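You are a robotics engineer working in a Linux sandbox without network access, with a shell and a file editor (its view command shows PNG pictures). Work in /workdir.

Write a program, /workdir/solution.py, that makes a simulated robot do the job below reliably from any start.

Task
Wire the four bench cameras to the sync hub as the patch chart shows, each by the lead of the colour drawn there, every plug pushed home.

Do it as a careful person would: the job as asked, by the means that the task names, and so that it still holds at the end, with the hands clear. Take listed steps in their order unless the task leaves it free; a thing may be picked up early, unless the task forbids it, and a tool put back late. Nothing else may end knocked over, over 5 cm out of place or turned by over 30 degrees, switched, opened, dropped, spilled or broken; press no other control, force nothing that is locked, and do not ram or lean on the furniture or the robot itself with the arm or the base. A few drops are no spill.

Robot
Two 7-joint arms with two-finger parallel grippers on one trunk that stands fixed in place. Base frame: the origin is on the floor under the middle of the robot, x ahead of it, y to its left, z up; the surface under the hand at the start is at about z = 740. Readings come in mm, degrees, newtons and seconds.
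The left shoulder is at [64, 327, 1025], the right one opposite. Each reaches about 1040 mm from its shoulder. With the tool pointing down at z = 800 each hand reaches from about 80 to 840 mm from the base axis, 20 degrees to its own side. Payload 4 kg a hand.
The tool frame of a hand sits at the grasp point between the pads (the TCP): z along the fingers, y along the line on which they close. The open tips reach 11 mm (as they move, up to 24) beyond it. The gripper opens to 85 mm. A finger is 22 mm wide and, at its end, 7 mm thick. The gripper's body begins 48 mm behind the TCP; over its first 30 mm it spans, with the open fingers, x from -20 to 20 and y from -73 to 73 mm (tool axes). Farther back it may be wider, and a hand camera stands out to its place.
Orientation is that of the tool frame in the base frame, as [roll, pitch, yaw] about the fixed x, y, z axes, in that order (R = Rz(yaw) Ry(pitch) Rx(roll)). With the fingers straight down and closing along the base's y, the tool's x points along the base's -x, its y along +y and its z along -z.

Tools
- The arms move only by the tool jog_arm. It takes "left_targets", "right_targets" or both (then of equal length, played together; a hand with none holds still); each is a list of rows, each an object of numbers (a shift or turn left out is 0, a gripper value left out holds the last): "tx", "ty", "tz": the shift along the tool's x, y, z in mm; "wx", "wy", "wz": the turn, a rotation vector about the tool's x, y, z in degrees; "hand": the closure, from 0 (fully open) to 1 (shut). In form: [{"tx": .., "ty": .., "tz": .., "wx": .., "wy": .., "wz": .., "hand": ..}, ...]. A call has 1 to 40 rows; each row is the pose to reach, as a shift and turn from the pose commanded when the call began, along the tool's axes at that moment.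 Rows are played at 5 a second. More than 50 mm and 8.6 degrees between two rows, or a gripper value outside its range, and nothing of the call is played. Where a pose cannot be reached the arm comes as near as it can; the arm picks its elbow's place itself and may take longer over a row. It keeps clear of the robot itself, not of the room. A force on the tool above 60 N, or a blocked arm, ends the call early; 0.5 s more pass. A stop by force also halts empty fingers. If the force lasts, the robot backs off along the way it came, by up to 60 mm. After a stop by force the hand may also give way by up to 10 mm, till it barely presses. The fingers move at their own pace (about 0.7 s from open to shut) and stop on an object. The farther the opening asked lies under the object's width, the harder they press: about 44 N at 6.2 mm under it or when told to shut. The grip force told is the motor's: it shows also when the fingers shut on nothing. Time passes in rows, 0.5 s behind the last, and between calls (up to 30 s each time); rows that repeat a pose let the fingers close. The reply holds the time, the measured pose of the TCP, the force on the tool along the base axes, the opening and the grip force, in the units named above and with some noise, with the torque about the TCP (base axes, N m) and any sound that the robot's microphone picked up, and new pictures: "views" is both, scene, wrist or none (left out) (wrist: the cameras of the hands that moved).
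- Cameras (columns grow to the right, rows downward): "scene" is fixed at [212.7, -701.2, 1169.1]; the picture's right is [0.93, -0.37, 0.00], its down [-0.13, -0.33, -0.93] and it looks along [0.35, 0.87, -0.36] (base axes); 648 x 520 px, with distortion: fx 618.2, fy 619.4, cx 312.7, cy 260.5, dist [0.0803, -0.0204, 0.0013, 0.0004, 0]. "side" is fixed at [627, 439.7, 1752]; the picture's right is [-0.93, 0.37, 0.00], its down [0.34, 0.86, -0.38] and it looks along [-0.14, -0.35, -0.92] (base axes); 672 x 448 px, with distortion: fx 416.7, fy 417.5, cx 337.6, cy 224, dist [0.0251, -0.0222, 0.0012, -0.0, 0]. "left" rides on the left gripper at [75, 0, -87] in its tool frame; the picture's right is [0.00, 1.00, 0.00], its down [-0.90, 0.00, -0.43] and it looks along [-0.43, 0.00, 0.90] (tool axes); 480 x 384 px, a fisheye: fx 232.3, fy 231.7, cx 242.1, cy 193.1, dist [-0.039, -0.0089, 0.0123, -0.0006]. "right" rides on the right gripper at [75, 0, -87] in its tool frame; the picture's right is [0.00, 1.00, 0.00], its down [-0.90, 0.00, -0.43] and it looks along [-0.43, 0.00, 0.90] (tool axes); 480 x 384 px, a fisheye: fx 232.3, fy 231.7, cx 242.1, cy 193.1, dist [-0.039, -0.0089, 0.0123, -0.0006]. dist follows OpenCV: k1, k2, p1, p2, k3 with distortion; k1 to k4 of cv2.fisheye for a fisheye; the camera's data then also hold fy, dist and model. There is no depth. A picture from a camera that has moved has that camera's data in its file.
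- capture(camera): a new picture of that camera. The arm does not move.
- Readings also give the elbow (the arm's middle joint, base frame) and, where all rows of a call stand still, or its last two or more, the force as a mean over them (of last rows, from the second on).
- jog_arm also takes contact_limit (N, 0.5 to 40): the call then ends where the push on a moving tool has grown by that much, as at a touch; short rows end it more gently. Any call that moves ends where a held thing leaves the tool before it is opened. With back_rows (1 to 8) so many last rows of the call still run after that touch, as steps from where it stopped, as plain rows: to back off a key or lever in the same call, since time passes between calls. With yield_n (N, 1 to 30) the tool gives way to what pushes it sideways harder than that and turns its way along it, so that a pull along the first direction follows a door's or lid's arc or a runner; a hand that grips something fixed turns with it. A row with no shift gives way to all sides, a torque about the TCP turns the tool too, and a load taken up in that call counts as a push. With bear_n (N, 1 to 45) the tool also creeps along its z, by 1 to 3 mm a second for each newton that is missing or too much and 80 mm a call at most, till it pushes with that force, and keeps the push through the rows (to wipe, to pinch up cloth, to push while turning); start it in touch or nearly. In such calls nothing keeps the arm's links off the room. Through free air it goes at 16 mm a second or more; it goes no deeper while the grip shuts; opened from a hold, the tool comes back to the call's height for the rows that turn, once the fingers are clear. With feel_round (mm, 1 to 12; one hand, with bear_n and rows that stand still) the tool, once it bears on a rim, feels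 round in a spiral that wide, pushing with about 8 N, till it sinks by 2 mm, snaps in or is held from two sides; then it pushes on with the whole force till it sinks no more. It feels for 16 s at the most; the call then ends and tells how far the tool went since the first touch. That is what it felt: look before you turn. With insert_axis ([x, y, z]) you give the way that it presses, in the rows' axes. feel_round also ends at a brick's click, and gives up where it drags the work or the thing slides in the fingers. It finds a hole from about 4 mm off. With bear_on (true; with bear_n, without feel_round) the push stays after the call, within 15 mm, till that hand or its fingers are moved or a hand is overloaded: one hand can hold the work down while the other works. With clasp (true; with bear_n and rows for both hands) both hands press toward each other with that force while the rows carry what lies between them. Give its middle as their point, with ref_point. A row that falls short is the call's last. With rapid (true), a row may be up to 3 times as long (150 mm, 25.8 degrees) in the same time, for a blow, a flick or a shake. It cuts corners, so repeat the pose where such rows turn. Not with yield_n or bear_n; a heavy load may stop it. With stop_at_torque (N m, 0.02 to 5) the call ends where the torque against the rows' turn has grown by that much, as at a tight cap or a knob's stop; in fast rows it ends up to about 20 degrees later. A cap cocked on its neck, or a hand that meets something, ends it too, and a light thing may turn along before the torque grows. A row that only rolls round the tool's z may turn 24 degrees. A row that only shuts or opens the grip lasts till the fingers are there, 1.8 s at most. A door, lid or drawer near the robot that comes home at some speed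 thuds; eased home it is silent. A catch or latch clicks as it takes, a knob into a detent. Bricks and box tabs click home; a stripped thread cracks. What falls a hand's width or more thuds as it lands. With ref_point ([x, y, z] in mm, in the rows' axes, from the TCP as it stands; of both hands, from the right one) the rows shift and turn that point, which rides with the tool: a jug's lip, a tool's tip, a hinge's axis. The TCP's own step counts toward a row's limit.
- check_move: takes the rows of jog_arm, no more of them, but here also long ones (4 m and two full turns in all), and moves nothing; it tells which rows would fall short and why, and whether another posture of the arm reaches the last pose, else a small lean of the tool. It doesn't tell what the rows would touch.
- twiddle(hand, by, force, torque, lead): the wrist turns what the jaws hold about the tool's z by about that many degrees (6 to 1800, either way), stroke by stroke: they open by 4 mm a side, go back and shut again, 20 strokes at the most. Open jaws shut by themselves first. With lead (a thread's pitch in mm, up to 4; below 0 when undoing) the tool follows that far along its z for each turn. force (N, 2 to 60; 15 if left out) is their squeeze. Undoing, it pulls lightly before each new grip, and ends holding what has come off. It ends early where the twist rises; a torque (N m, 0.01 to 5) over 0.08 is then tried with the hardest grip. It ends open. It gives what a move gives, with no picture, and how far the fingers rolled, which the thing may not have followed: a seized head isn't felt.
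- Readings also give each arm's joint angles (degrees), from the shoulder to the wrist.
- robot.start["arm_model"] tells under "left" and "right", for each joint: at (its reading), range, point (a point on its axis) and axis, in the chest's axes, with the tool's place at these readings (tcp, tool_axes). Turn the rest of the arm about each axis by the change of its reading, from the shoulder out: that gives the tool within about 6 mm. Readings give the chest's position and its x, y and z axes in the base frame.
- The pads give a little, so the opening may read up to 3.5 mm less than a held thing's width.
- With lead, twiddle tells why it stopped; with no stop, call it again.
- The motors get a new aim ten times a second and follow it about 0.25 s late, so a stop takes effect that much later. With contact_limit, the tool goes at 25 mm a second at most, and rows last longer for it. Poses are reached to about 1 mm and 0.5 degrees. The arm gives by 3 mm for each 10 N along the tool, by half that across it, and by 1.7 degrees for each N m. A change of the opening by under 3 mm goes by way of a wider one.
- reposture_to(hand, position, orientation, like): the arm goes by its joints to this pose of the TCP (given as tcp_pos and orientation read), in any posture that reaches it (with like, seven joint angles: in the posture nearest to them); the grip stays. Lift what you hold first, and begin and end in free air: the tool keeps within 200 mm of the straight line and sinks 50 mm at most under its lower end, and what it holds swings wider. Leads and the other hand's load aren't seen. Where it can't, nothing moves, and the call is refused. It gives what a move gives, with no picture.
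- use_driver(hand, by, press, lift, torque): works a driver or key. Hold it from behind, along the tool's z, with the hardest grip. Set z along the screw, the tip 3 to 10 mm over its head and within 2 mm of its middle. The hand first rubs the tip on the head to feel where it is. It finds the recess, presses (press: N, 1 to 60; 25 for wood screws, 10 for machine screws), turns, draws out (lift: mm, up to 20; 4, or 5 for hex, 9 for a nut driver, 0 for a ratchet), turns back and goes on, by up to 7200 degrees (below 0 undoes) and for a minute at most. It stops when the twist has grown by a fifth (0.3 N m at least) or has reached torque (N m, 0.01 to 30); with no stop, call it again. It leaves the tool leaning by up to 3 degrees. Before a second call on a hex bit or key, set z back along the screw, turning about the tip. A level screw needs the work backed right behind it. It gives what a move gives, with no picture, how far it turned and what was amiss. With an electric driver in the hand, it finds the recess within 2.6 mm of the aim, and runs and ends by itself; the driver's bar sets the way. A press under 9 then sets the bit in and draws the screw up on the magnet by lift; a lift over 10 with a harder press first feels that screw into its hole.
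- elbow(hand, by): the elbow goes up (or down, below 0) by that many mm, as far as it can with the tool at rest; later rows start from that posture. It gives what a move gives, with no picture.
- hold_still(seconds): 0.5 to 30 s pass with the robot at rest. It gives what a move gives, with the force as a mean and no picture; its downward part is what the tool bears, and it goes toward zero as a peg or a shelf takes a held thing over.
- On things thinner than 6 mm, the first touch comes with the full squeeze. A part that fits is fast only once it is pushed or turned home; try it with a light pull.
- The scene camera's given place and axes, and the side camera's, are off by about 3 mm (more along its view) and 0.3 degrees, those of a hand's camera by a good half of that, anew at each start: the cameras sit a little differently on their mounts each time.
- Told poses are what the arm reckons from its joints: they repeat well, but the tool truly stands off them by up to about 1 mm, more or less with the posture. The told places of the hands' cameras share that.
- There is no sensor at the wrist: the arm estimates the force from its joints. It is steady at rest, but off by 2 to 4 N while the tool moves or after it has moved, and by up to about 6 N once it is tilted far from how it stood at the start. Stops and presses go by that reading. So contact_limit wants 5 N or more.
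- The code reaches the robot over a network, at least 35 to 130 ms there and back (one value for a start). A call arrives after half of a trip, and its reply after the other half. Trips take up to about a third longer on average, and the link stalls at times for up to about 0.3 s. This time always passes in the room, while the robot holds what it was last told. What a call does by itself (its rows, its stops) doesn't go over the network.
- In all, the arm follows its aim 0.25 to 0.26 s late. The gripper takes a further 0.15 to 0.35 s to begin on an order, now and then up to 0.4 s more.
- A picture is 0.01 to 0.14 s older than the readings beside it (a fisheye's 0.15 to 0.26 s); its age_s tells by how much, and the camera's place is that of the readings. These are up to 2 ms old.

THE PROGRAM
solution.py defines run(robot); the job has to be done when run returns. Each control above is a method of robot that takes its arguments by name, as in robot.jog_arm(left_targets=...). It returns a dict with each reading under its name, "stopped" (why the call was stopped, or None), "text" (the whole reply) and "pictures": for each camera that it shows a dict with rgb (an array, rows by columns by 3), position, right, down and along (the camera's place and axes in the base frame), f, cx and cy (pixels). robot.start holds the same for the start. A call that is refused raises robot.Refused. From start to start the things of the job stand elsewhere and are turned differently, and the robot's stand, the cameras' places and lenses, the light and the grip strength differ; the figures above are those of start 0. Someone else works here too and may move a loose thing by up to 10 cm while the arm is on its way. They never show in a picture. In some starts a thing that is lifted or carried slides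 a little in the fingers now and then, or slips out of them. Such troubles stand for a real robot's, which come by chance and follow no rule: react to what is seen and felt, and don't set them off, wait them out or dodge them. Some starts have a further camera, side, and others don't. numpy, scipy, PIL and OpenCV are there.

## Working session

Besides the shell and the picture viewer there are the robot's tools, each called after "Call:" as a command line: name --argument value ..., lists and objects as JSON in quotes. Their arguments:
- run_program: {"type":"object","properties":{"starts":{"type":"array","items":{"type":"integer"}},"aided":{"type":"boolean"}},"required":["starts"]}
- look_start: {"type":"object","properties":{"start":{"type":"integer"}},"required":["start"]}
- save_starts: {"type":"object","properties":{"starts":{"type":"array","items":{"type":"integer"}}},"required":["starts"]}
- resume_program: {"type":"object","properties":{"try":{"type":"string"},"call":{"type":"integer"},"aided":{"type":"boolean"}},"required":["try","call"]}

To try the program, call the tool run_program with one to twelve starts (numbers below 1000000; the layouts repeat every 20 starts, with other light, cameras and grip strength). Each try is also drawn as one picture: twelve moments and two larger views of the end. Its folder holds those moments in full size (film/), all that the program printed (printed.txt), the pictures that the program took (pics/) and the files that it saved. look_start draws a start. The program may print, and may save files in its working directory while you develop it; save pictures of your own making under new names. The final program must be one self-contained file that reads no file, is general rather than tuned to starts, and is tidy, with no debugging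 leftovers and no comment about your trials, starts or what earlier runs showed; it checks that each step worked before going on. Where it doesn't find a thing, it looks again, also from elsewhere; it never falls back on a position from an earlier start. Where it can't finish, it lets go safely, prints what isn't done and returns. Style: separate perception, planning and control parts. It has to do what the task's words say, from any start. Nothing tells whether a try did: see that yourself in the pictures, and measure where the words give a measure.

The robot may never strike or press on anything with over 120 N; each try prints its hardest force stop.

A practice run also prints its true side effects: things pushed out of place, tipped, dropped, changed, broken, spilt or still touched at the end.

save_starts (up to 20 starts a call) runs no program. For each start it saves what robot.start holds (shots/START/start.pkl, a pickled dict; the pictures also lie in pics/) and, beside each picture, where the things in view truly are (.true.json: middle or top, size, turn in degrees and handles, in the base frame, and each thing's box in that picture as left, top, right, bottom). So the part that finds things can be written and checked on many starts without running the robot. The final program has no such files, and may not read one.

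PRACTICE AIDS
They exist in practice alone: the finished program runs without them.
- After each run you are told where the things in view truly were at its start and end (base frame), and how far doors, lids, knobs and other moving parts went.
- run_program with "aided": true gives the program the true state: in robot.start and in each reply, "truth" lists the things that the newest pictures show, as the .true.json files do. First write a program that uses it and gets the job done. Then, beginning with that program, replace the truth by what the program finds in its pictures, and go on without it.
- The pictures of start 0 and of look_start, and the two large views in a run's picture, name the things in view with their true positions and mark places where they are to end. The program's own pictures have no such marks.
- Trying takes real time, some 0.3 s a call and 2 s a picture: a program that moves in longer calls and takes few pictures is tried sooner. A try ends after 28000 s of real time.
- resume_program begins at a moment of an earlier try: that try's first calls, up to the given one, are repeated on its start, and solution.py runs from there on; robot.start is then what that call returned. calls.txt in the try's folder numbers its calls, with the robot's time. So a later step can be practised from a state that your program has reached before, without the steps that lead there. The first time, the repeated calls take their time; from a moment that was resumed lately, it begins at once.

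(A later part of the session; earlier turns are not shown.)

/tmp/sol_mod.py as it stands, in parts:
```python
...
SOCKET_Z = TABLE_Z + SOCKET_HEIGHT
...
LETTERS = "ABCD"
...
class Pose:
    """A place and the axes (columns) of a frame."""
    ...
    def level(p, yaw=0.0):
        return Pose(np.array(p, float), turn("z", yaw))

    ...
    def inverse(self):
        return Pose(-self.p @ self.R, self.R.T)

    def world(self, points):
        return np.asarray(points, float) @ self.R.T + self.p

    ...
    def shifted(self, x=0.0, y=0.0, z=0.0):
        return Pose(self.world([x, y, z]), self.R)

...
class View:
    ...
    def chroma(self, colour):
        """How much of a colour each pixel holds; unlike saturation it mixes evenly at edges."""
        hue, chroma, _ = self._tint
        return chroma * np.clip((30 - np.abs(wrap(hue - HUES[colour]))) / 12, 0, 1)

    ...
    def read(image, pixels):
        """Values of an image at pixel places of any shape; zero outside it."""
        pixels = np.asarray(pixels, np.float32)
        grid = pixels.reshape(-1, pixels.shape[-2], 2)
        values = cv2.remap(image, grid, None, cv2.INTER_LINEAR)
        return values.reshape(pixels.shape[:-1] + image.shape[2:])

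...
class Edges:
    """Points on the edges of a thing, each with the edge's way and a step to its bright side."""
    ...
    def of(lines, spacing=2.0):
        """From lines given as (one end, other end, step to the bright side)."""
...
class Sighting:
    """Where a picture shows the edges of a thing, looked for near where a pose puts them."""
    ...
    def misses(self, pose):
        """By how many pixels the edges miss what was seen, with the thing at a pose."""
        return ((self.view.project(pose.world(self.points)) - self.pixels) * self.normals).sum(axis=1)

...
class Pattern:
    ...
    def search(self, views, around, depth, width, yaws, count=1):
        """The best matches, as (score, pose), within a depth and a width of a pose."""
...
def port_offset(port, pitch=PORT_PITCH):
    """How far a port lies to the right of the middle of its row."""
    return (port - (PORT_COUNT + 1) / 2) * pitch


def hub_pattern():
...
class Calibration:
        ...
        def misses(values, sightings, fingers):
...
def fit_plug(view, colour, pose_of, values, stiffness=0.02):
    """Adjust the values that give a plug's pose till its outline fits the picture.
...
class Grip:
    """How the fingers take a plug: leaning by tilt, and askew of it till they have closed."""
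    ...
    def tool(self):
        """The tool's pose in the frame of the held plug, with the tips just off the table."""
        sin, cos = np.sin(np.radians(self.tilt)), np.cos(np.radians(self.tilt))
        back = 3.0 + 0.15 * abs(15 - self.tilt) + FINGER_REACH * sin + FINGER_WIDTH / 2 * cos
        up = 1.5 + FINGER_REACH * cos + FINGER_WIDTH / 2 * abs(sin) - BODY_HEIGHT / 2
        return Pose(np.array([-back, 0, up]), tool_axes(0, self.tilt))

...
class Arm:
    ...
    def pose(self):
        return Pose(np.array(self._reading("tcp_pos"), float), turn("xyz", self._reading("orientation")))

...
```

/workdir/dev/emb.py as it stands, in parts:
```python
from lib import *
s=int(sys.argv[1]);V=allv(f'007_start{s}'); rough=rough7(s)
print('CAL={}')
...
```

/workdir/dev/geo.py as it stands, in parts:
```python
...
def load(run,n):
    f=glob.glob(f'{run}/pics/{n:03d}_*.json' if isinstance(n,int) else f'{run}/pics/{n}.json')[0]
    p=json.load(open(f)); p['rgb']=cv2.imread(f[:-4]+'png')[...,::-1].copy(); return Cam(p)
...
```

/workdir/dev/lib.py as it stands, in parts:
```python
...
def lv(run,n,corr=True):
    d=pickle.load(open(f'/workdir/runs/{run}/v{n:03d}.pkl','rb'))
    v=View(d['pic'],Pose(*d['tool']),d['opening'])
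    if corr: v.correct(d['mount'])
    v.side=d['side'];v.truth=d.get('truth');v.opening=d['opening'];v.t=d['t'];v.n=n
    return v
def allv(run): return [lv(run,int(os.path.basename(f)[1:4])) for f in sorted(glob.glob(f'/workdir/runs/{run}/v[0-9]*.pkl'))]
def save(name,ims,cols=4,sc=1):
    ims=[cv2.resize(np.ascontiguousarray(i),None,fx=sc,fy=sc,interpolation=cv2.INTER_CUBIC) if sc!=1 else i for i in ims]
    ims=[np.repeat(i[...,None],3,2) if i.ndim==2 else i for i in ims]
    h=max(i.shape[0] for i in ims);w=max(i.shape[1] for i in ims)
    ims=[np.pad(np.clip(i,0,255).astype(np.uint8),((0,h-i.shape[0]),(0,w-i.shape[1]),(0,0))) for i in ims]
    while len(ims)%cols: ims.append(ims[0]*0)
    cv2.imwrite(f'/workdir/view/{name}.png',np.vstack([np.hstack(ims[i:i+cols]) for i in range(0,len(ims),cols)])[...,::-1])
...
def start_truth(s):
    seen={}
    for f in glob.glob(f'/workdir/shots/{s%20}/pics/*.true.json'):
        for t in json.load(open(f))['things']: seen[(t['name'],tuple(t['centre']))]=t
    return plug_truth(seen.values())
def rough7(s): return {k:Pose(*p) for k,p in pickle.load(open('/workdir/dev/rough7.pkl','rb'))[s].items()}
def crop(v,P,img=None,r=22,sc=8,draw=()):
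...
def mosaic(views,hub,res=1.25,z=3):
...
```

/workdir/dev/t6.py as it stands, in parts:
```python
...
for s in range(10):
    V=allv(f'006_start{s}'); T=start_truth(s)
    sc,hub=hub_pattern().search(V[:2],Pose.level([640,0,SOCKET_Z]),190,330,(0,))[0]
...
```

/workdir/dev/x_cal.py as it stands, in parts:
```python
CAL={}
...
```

View /workdir/view/a.png

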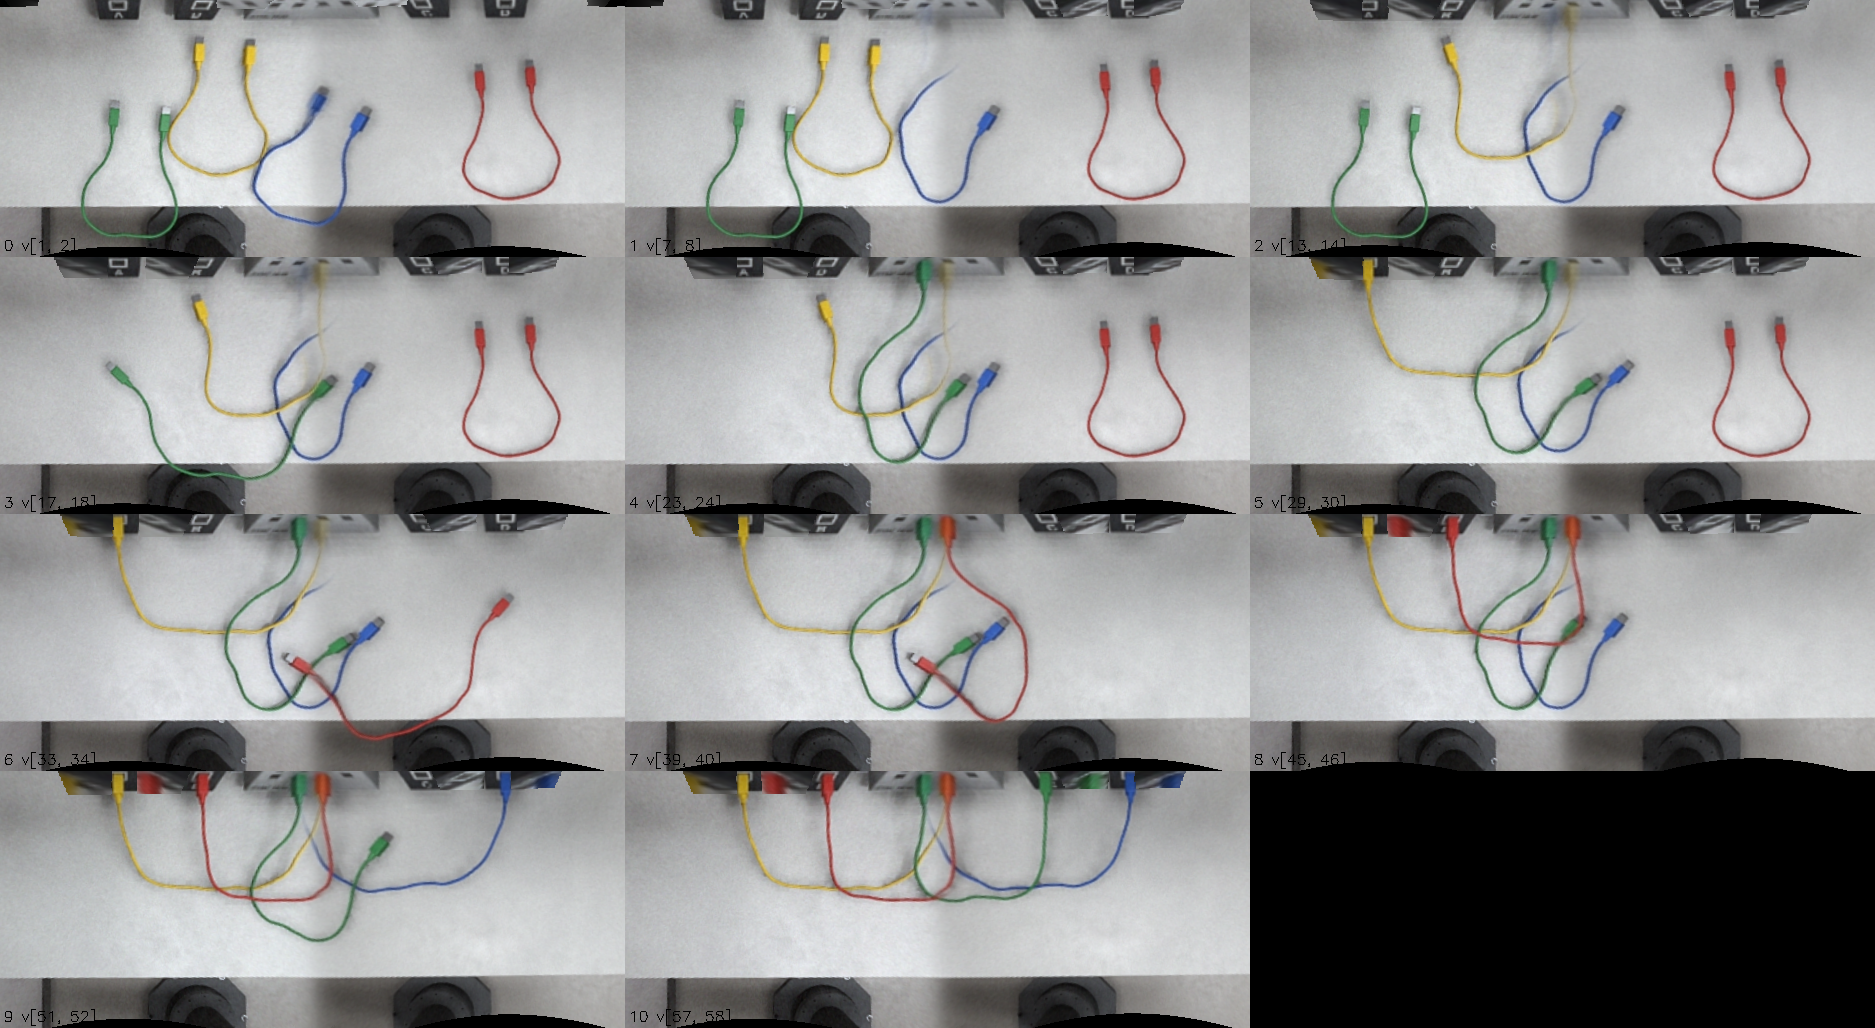

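```bash
cd /workdir/dev && cat > t10.py <<'EOF'
from lib import *
ims=[];H={}
for s in range(20):
    run=f'007_start{s}' if os.path.exists(f'../runs/007_start{s}') else f'006_start{s}'
    V=allv(run)
    T=start_truth(s)
    try: hp=rough7(s)['hub'].p[:2]
    except KeyError: hp=hub_pattern().search(V[:2],Pose.level([640,0,SOCKET_Z]),190,330,(0,))[0][1].p[:2]
    H[s]=hp
    d={}
    for c,P,t in T: d.setdefault(c[0],[]).append((int(P.p[0]-hp[0]),int(P.p[1]-hp[1]),int(P.yaw)))
    print(s,hp.round(),{k:sorted(d[k],key=lambda q:-q[1]) for k in 'gybr' if k in d})
    vs=[v for v in V if v.pose.p[2]>1070 and v.pose.R[2,2]<-.85]
    if not vs: vs=V[:2]
    im=mosaic(vs,hp,2.1);cv2.putText(im,f'{s} {hp.round()}',(3,190),0,.5,(0,0,255));ims.append(im)
save('a',ims,4)
pickle.dump(H,open('hubs.pkl','wb'))
EOF
python3 t10.py
```

```text
0 [659.  78.] {'g': [(-43, 339, -21), (-71, 264, -21)], 'y': [(-131, 76, 23), (-143, 28, 35)], 'b': [(-36, -52, 10), (-26, -132, 7)], 'r': [(-88, -221, 28), (-50, -291, 28)]}
1 [560.  78.] {'g': [(-47, 375, 0), (-47, 295, 0)], 'y': [(-72, 72, 23), (-43, 0, 19)], 'b': [(-34, -64, -9), (-62, -148, -12)], 'r': [(-43, -205, -19), (-74, -279, -22)]}
2 [608. -21.] {'g': [(-122, 327, -15), (-144, 250, -15)], 'y': [(-68, 129, 28), (-30, 58, 28)], 'b': [(-107, -31, -1), (-109, -111, -1)], 'r': [(-168, -215, 15), (-147, -292, 15)]}
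3 [560. -20.] {'g': [(-50, 350, -34), (-95, 284, -34)], 'y': [(-93, 68, 22), (-64, -7, 21)], 'b': [(-65, -84, 13), (-45, -161, 13)], 'r': [(-123, -236, 12), (-107, -314, 12)]}
4 [510.  79.] {'g': [(-116, 304, 13), (-97, 221, 17)], 'y': [(-87, 171, 6), (-78, 91, 6)], 'b': [(-117, -32, 15), (-97, -109, 15)], 'r': [(-38, -291, -8), (-49, -370, -8)]}
5 [510. -71.] {'g': [(-63, 355, 9), (-49, 276, 9)], 'y': [(-80, 90, 23), (-49, 16, 23)], 'b': [(-88, -38, 4), (-48, -126, 1)], 'r': [(-97, -255, -15), (-122, -331, -19)]}
6 [559. -20.] {'g': [(-117, 362, 6), (-108, 282, 6)], 'y': [(-69, 129, 25), (-35, 56, 25)], 'b': [(-146, 1, 28), (-119, -74, 26)], 'r': [(-121, -227, -24), (-142, -323, -28)]}
7 [560. -25.] {'g': [(-58, 246, 0), (-58, 166, 0)], 'y': [(-114, 111, 7), (-104, 32, 7)], 'b': [(-69, -98, 10), (-54, -176, 10)], 'r': [(-85, -295, 19), (-58, -370, 19)]}
8 [608. -22.] {'g': [(-111, 287, -36), (-158, 222, -36)], 'y': [(-42, 88, -4), (-47, 8, -4)], 'b': [(-62, -34, 19), (-36, -110, 19)], 'r': [(-55, -305, 33), (-10, -372, 33)]}
9 [707.  28.] {'g': [(-39, 344, 7), (-30, 265, 7)], 'y': [(-106, 78, -15), (-128, 1, -15)], 'b': [(-92, -57, 10), (-82, -137, 12)], 'r': [(-82, -188, -25), (-116, -260, -26)]}
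10 [657.  28.] {'g': [(-140, 317, -7), (-149, 238, -7)], 'y': [(-39, 184, -3), (-43, 104, -4)], 'b': [(-119, -17, -31), (-151, -85, -29)], 'r': [(-85, -266, 4), (-79, -346, 4)]}
11 [706.  28.] {'g': [(-129, 309, -31), (-172, 242, -31)], 'y': [(-75, 144, -4), (-81, 65, -4)], 'b': [(-50, -41, 21), (-22, -116, 21)], 'r': [(-72, -225, 19), (-47, -301, 19)]}
12 [659.  28.] {'g': [(-155, 306, 8), (-144, 226, 8)], 'y': [(-131, 61, 22), (-95, -12, 23)], 'b': [(-97, -74, 7), (-95, -153, 6)], 'r': [(-63, -216, -18), (-88, -292, -18)]}
13 [658.  78.] {'g': [(-81, 273, -28), (-118, 202, -28)], 'y': [(-118, 93, 25), (-84, 20, 25)], 'b': [(-37, -44, -25), (-72, -116, -25)], 'r': [(-54, -188, 9), (-40, -267, 9)]}
14 [508. -72.] {'g': [(-81, 325, 7), (-78, 247, 6)], 'y': [(-68, 190, 10), (-48, 107, 9)], 'b': [(-50, -52, 6), (-43, -132, 1)], 'r': [(-84, -211, 18), (-42, -288, 10)]}
15 [558. -21.] {'g': [(-115, 347, -9), (-129, 268, -9)], 'y': [(-77, 192, 13), (-58, 113, 13)], 'b': [(-51, -78, -27), (-87, -149, -27)], 'r': [(-62, -220, 19), (-36, -296, 19)]}
16 [ 507. -121.] {'g': [(-116, 289, -15), (-138, 214, -15)], 'y': [(-23, 134, -27), (-59, 61, -31)], 'b': [(-26, 5, -28), (-64, -65, -28)], 'r': [(-57, -208, 13), (-37, -286, 13)]}
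17 [610. -71.] {'g': [(-37, 364, -25), (-71, 291, -25)], 'y': [(-82, 153, -4), (-88, 73, -4)], 'b': [(-128, -7, 25), (-94, -76, 24)], 'r': [(-61, -205, -29), (-111, -276, -33)]}
18 [708.  27.] {'g': [(-46, 254, 6), (-37, 175, 6)], 'y': [(-145, 119, 35), (-102, 52, 29)], 'b': [(-64, -26, -13), (-84, -104, -13)], 'r': [(-103, -226, 7), (-93, -306, 7)]}
19 [658. -70.] {'g': [(-52, 387, -6), (-61, 307, -6)], 'y': [(-35, 200, -15), (-55, 123, -15)], 'b': [(-94, -60, -3), (-99, -140, -3)], 'r': [(-36, -209, -36), (-82, -275, -36)]}
```

View /workdir/view/a.png

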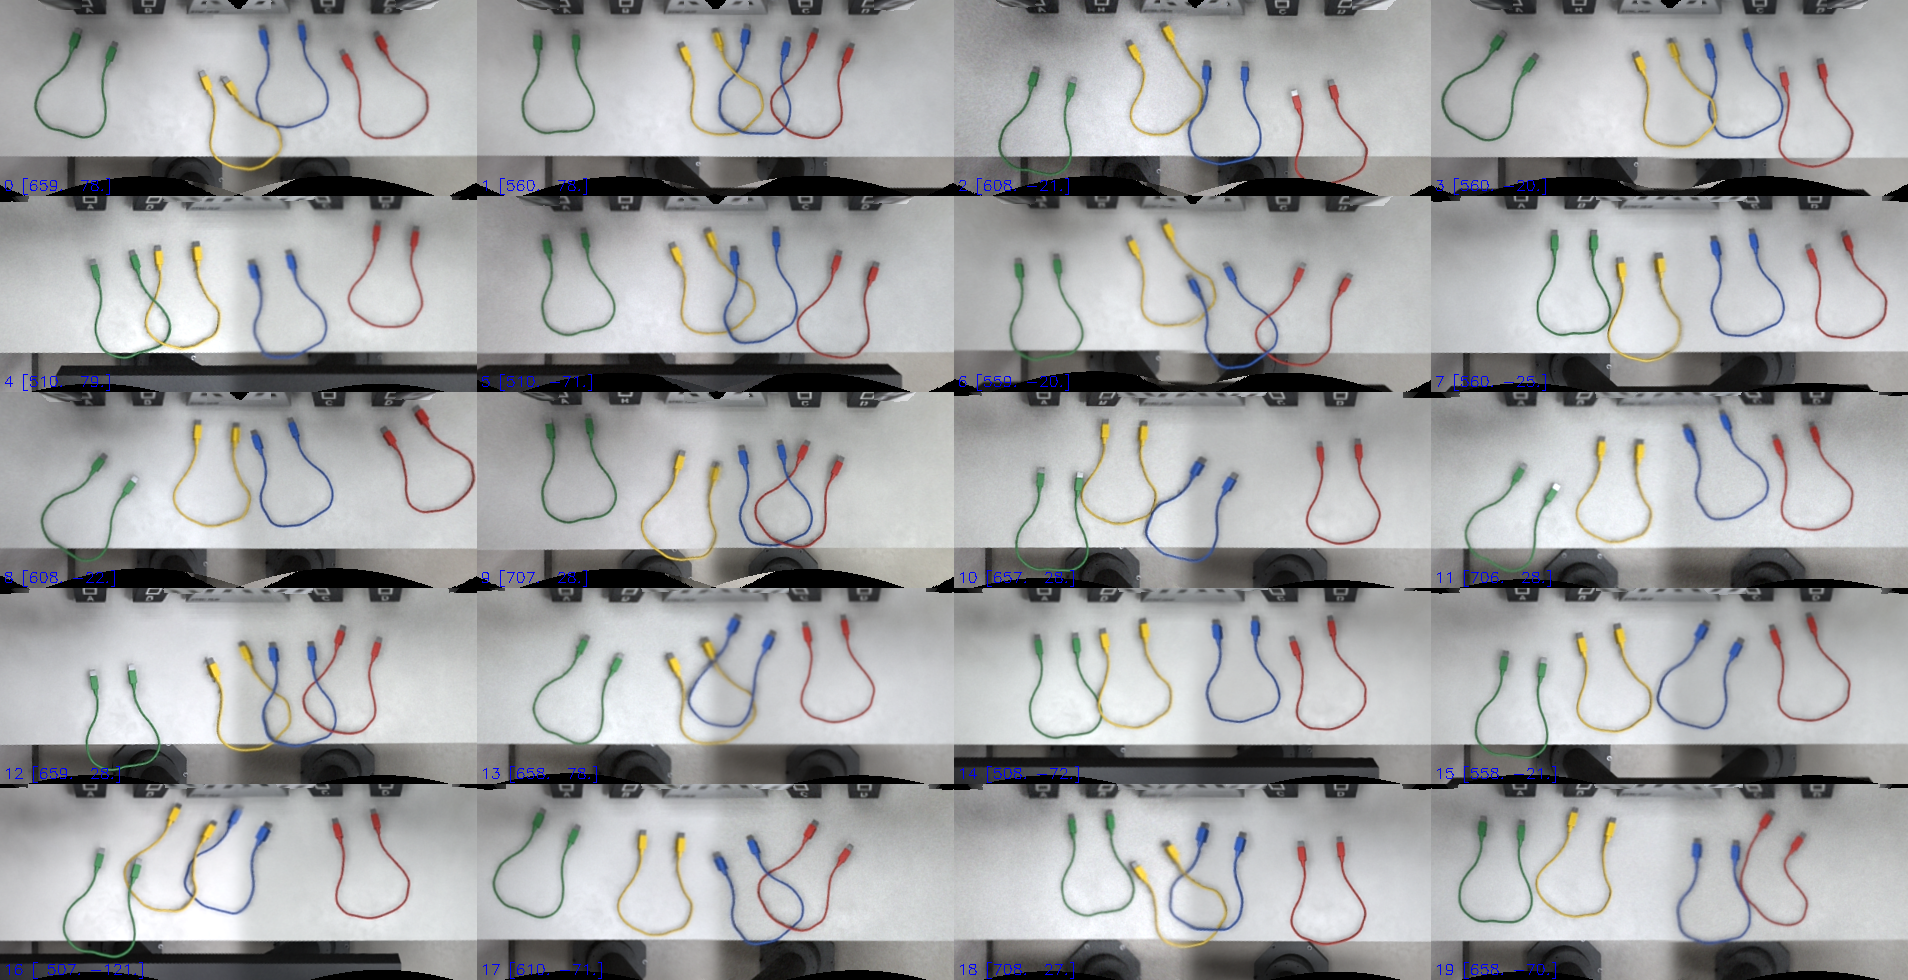

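```bash
cd /workdir/dev && grep -n -B1 "inhand" ../runs/009_start10/log.txt | grep -v "^--" | paste - - | awk '{print $3,$4,$5,$6,$7,$8,$9}' | tr '\n' ';' ; cat > t11.py <<'EOF'
from lib import *
ims=[]
for n in (4,5,6,10,11,12,20,21,22,26,27,28,42,43,44,48,49,50):
    v=lv('009_start10',n)
    P=v.tool@Grip().tool.inverse()
    ims.append(crop(v,P.world([-10,0,0]) if n not in (6,12,22,28,44,50) else P.world([20,0,-70]),r=52,sc=3))
save('a',ims,6)
EOF
python3 t11.py
```

```text
4 right 13:inhand [17.6 -0.2] 0.92 19.4;5 right 17:inhand2 [-2.7 -0.3] 0.93 ;10 left 40:inhand [19.9 -0. ] 0.93;11 left 44:inhand2 [-0.4 -0.2] 0.94 ;16 left 68:inhand [19.2 0.1] 0.9 19.3;20 left 87:inhand [19.4 -0.1] 0.94 19.7;21 left 91:inhand2 [ 0.1 -0.4] 0.9;26 left 113:inhand [19.2 -0.4] 0.93 19.8;27 left 117:inhand2 [ 0.2 -0.4] 0.93;32 right 139:inhand [19.2 -0.2] 0.92 20.6;36 right 158:inhand [18.8 -0. ] 0.92;37 right 162:inhand2 [-2.7 0.1] 0.93 ;42 left 185:inhand [20.1 -0.3] 0.94 19.8;43 left 189:inhand2 [ 1.4 -0.7] 0.92;48 right 212:inhand [20.2 0.1] 0.92 20.5;49 right 216:inhand2 [-1.5 -0.4] 0.91 ;54 right 238:inhand [19. -0.3] 0.91 20.4;55 right 242:inhand2 [-2.9 -0.5] 0.93 ;
```

View /workdir/view/a.png

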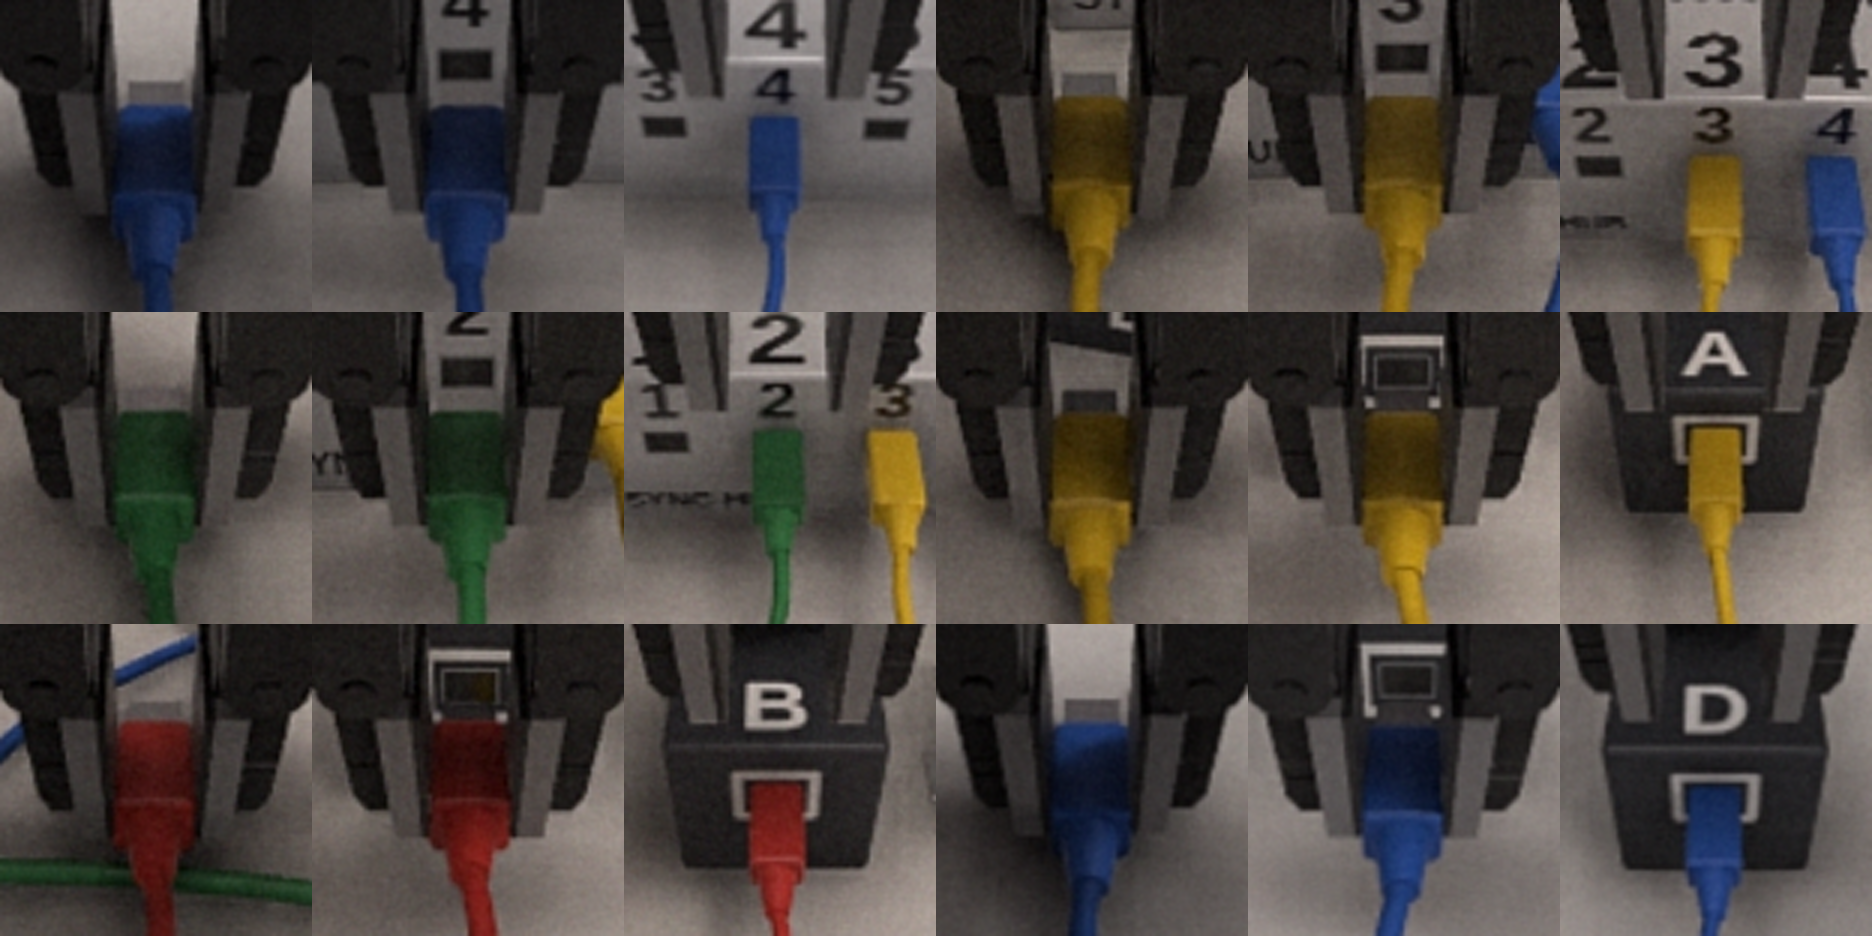

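```bash
cd /workdir/dev && cat > t12.py <<'EOF'
from lib import *
exec(open('x_cal.py').read())
FRONT=Edges.of([([0,-4,6.5],[0,4,6.5],[-1,0,0])],1.0)
REAR=Edges.of([([-25,s*5.6,-6.5],[-25,s*6.8,-6.5],[1,0,0]) for s in (1,-1)],0.4)
def off(v,c,P,E,reach=8):
    s=Sighting(v,v.chroma(c),E,P,reach)
    m=s.misses(P); return (round(float(np.median(m)),2),round(float(m.std()),2),round(s.share,1))
for n,c,sock in ((4,'blue','4'),(10,'yellow','3'),(20,'green','2'),(26,'yellow','A'),(36,'red','5'),(42,'red','B'),(48,'blue','D'),(54,'green','C')):
    out=[]
    for k in (0,1):
        v=lv('009_start10',n+k); P=v.tool@Grip().tool.inverse()
        out+=[off(v,c,P,FRONT),off(v,c,P,REAR,5)]
    v=lv('009_start10',n+2); F=CAL[v.side][1]
    S=F[sock] if sock in LETTERS else F['hub'].shifted(y=-port_offset(int(sock)))
    print(c,out,'seat',off(v,c,S,FRONT),off(v,c,S,REAR,4),fit_plug(v,c,lambda q:S.shifted(x=q[0],y=q[1]),[0,0]))
EOF
python3 t12.py
```

```text
blue [(-1.94, 0.1, np.float64(1.0)), (2.35, 0.36, np.float64(1.0)), (-3.06, 0.36, np.float64(1.0)), (3.08, 0.14, np.float64(1.0))] seat (-1.31, 0.03, np.float64(1.0)) (1.54, 0.28, np.float64(1.0)) (array([-0.71,  0.04]), 0.9146840216009151)
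yellow [(0.74, 0.05, np.float64(1.0)), (-0.42, 0.51, np.float64(1.0)), (0.79, 0.07, np.float64(1.0)), (-0.96, 0.2, np.float64(1.0))] seat (-0.74, 0.05, np.float64(1.0)) (1.36, 0.34, np.float64(1.0)) (array([-0.6, -0.1]), 0.9168922577619124)
green [(-0.04, 0.22, np.float64(1.0)), (0.27, 0.24, np.float64(1.0)), (0.39, 0.14, np.float64(1.0)), (-0.8, 0.17, np.float64(1.0))] seat (-1.08, 0.15, np.float64(1.0)) (1.39, 0.37, np.float64(1.0)) (array([-0.69, -0.18]), 0.9197639709938404)
yellow [(-0.91, 0.1, np.float64(1.0)), (0.84, 0.23, np.float64(1.0)), (-0.35, 0.17, np.float64(1.0)), (0.59, 0.16, np.float64(1.0))] seat (-0.54, 0.08, np.float64(1.0)) (1.48, 0.22, np.float64(1.0)) (array([-0.17, -0.19]), 0.927237805130609)
red [(-2.33, 0.1, np.float64(1.0)), (2.34, 0.19, np.float64(1.0)), (-3.61, 0.07, np.float64(1.0)), (3.74, 0.2, np.float64(1.0))] seat (-1.91, 0.08, np.float64(1.0)) (1.99, 0.09, np.float64(1.0)) (array([-1.67,  0.19]), 0.9074795622313918)
red [(0.43, 0.13, np.float64(1.0)), (-1.83, 0.38, np.float64(1.0)), (1.25, 0.14, np.float64(1.0)), (-2.36, 0.51, np.float64(1.0))] seat (-0.35, 0.09, np.float64(1.0)) (1.1, 0.09, np.float64(1.0)) (array([ 0.07, -0.4 ]), 0.9212395906223205)
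blue [(-0.11, 0.04, np.float64(1.0)), (-0.08, 0.39, np.float64(1.0)), (-0.74, 0.17, np.float64(1.0)), (0.9, 0.21, np.float64(1.0))] seat (-1.28, 0.04, np.float64(1.0)) (2.04, 0.12, np.float64(1.0)) (array([-0.75, -0.15]), 0.9187029861582687)
green [(-1.26, 0.17, np.float64(1.0)), (0.96, 0.53, np.float64(0.8)), (-2.63, 0.21, np.float64(1.0)), (2.25, 0.25, np.float64(1.0))] seat (-0.61, 0.06, np.float64(1.0)) (1.07, 0.13, np.float64(1.0)) (array([ 0.06, -0.01]), 0.9301875379996464)
```

```bash
cd /workdir/dev && cat > t13.py <<'EOF'
from lib import *
for n in (4,5,6,10,11,20,21,36,37,42,43,54,55):
    v=lv('009_start10',n); C=v.tool.inverse()@v.told
    print(n,v.side,C.p,Rotation.from_matrix(C.R).as_euler('xyz',degrees=True))
d=pickle.load(open('../runs/009_start10/v005.pkl','rb')); print({k:(x if k!='rgb' else 0) for k,x in d['pic'].items()})
EOF
python3 t13.py; sed -n 1,12p ../runs/009_start10/calls.txt | cut -c1-200; grep -n capture ../runs/009_start10/calls.txt | head -3
```

```text
4 right [ 74.79  -1.41 -87.65] [-25.48   0.06  90.  ]
5 right [ 75.3   -1.3  -87.54] [-25.54   0.03  90.09]
6 right [ 75.16  -1.37 -87.81] [-25.45   0.05  90.  ]
10 left [ 74.47  -0.22 -88.15] [-25.46   0.01  90.07]
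11 left [ 74.58  -0.34 -88.28] [-25.48  -0.01  90.06]
20 left [ 75.07  -0.14 -88.38] [-25.53   0.03  90.04]
21 left [ 74.82  -0.4  -88.55] [-25.48   0.06  90.  ]
36 right [ 74.23  -1.27 -87.42] [-25.5    0.02  90.04]
37 right [ 75.49  -1.01 -88.04] [-25.51   0.01  90.07]
42 left [ 75.08  -0.3  -88.52] [-25.53  -0.02  90.01]
43 left [ 74.65  -0.34 -88.61] [-25.49  -0.05  90.07]
54 right [ 74.32  -1.3  -87.45] [-25.5   -0.03  90.02]
55 right [ 75.37  -1.51 -87.66] [-25.46   0.02  90.07]
{'position': array([511.5,  11. , 875.4]), 'right': array([0., 1., 0.]), 'down': array([ 0.76, -0.  ,  0.65]), 'along': array([ 0.65, -0.  , -0.76]), 'f': 232.3, 'cx': 242.1, 'cy': 193.1, 'fy': 231.7, 'dist': array([-0.04, -0.01,  0.01, -0.  ]), 'model': 'fisheye', 'age_s': 0.231, 'rgb': 0}
1 1.8 s jog_arm
2 1.9 s capture
3 3.7 s jog_arm
4 3.8 s capture
5 8.0 s jog_arm
6 8.0 s capture
7 9.8 s jog_arm
8 9.9 s capture
9 12.1 s jog_arm
10 12.2 s capture
11 14.6 s jog_arm
12 14.6 s capture
2:2 1.9 s capture
4:4 3.8 s capture
6:6 8.0 s capture
```

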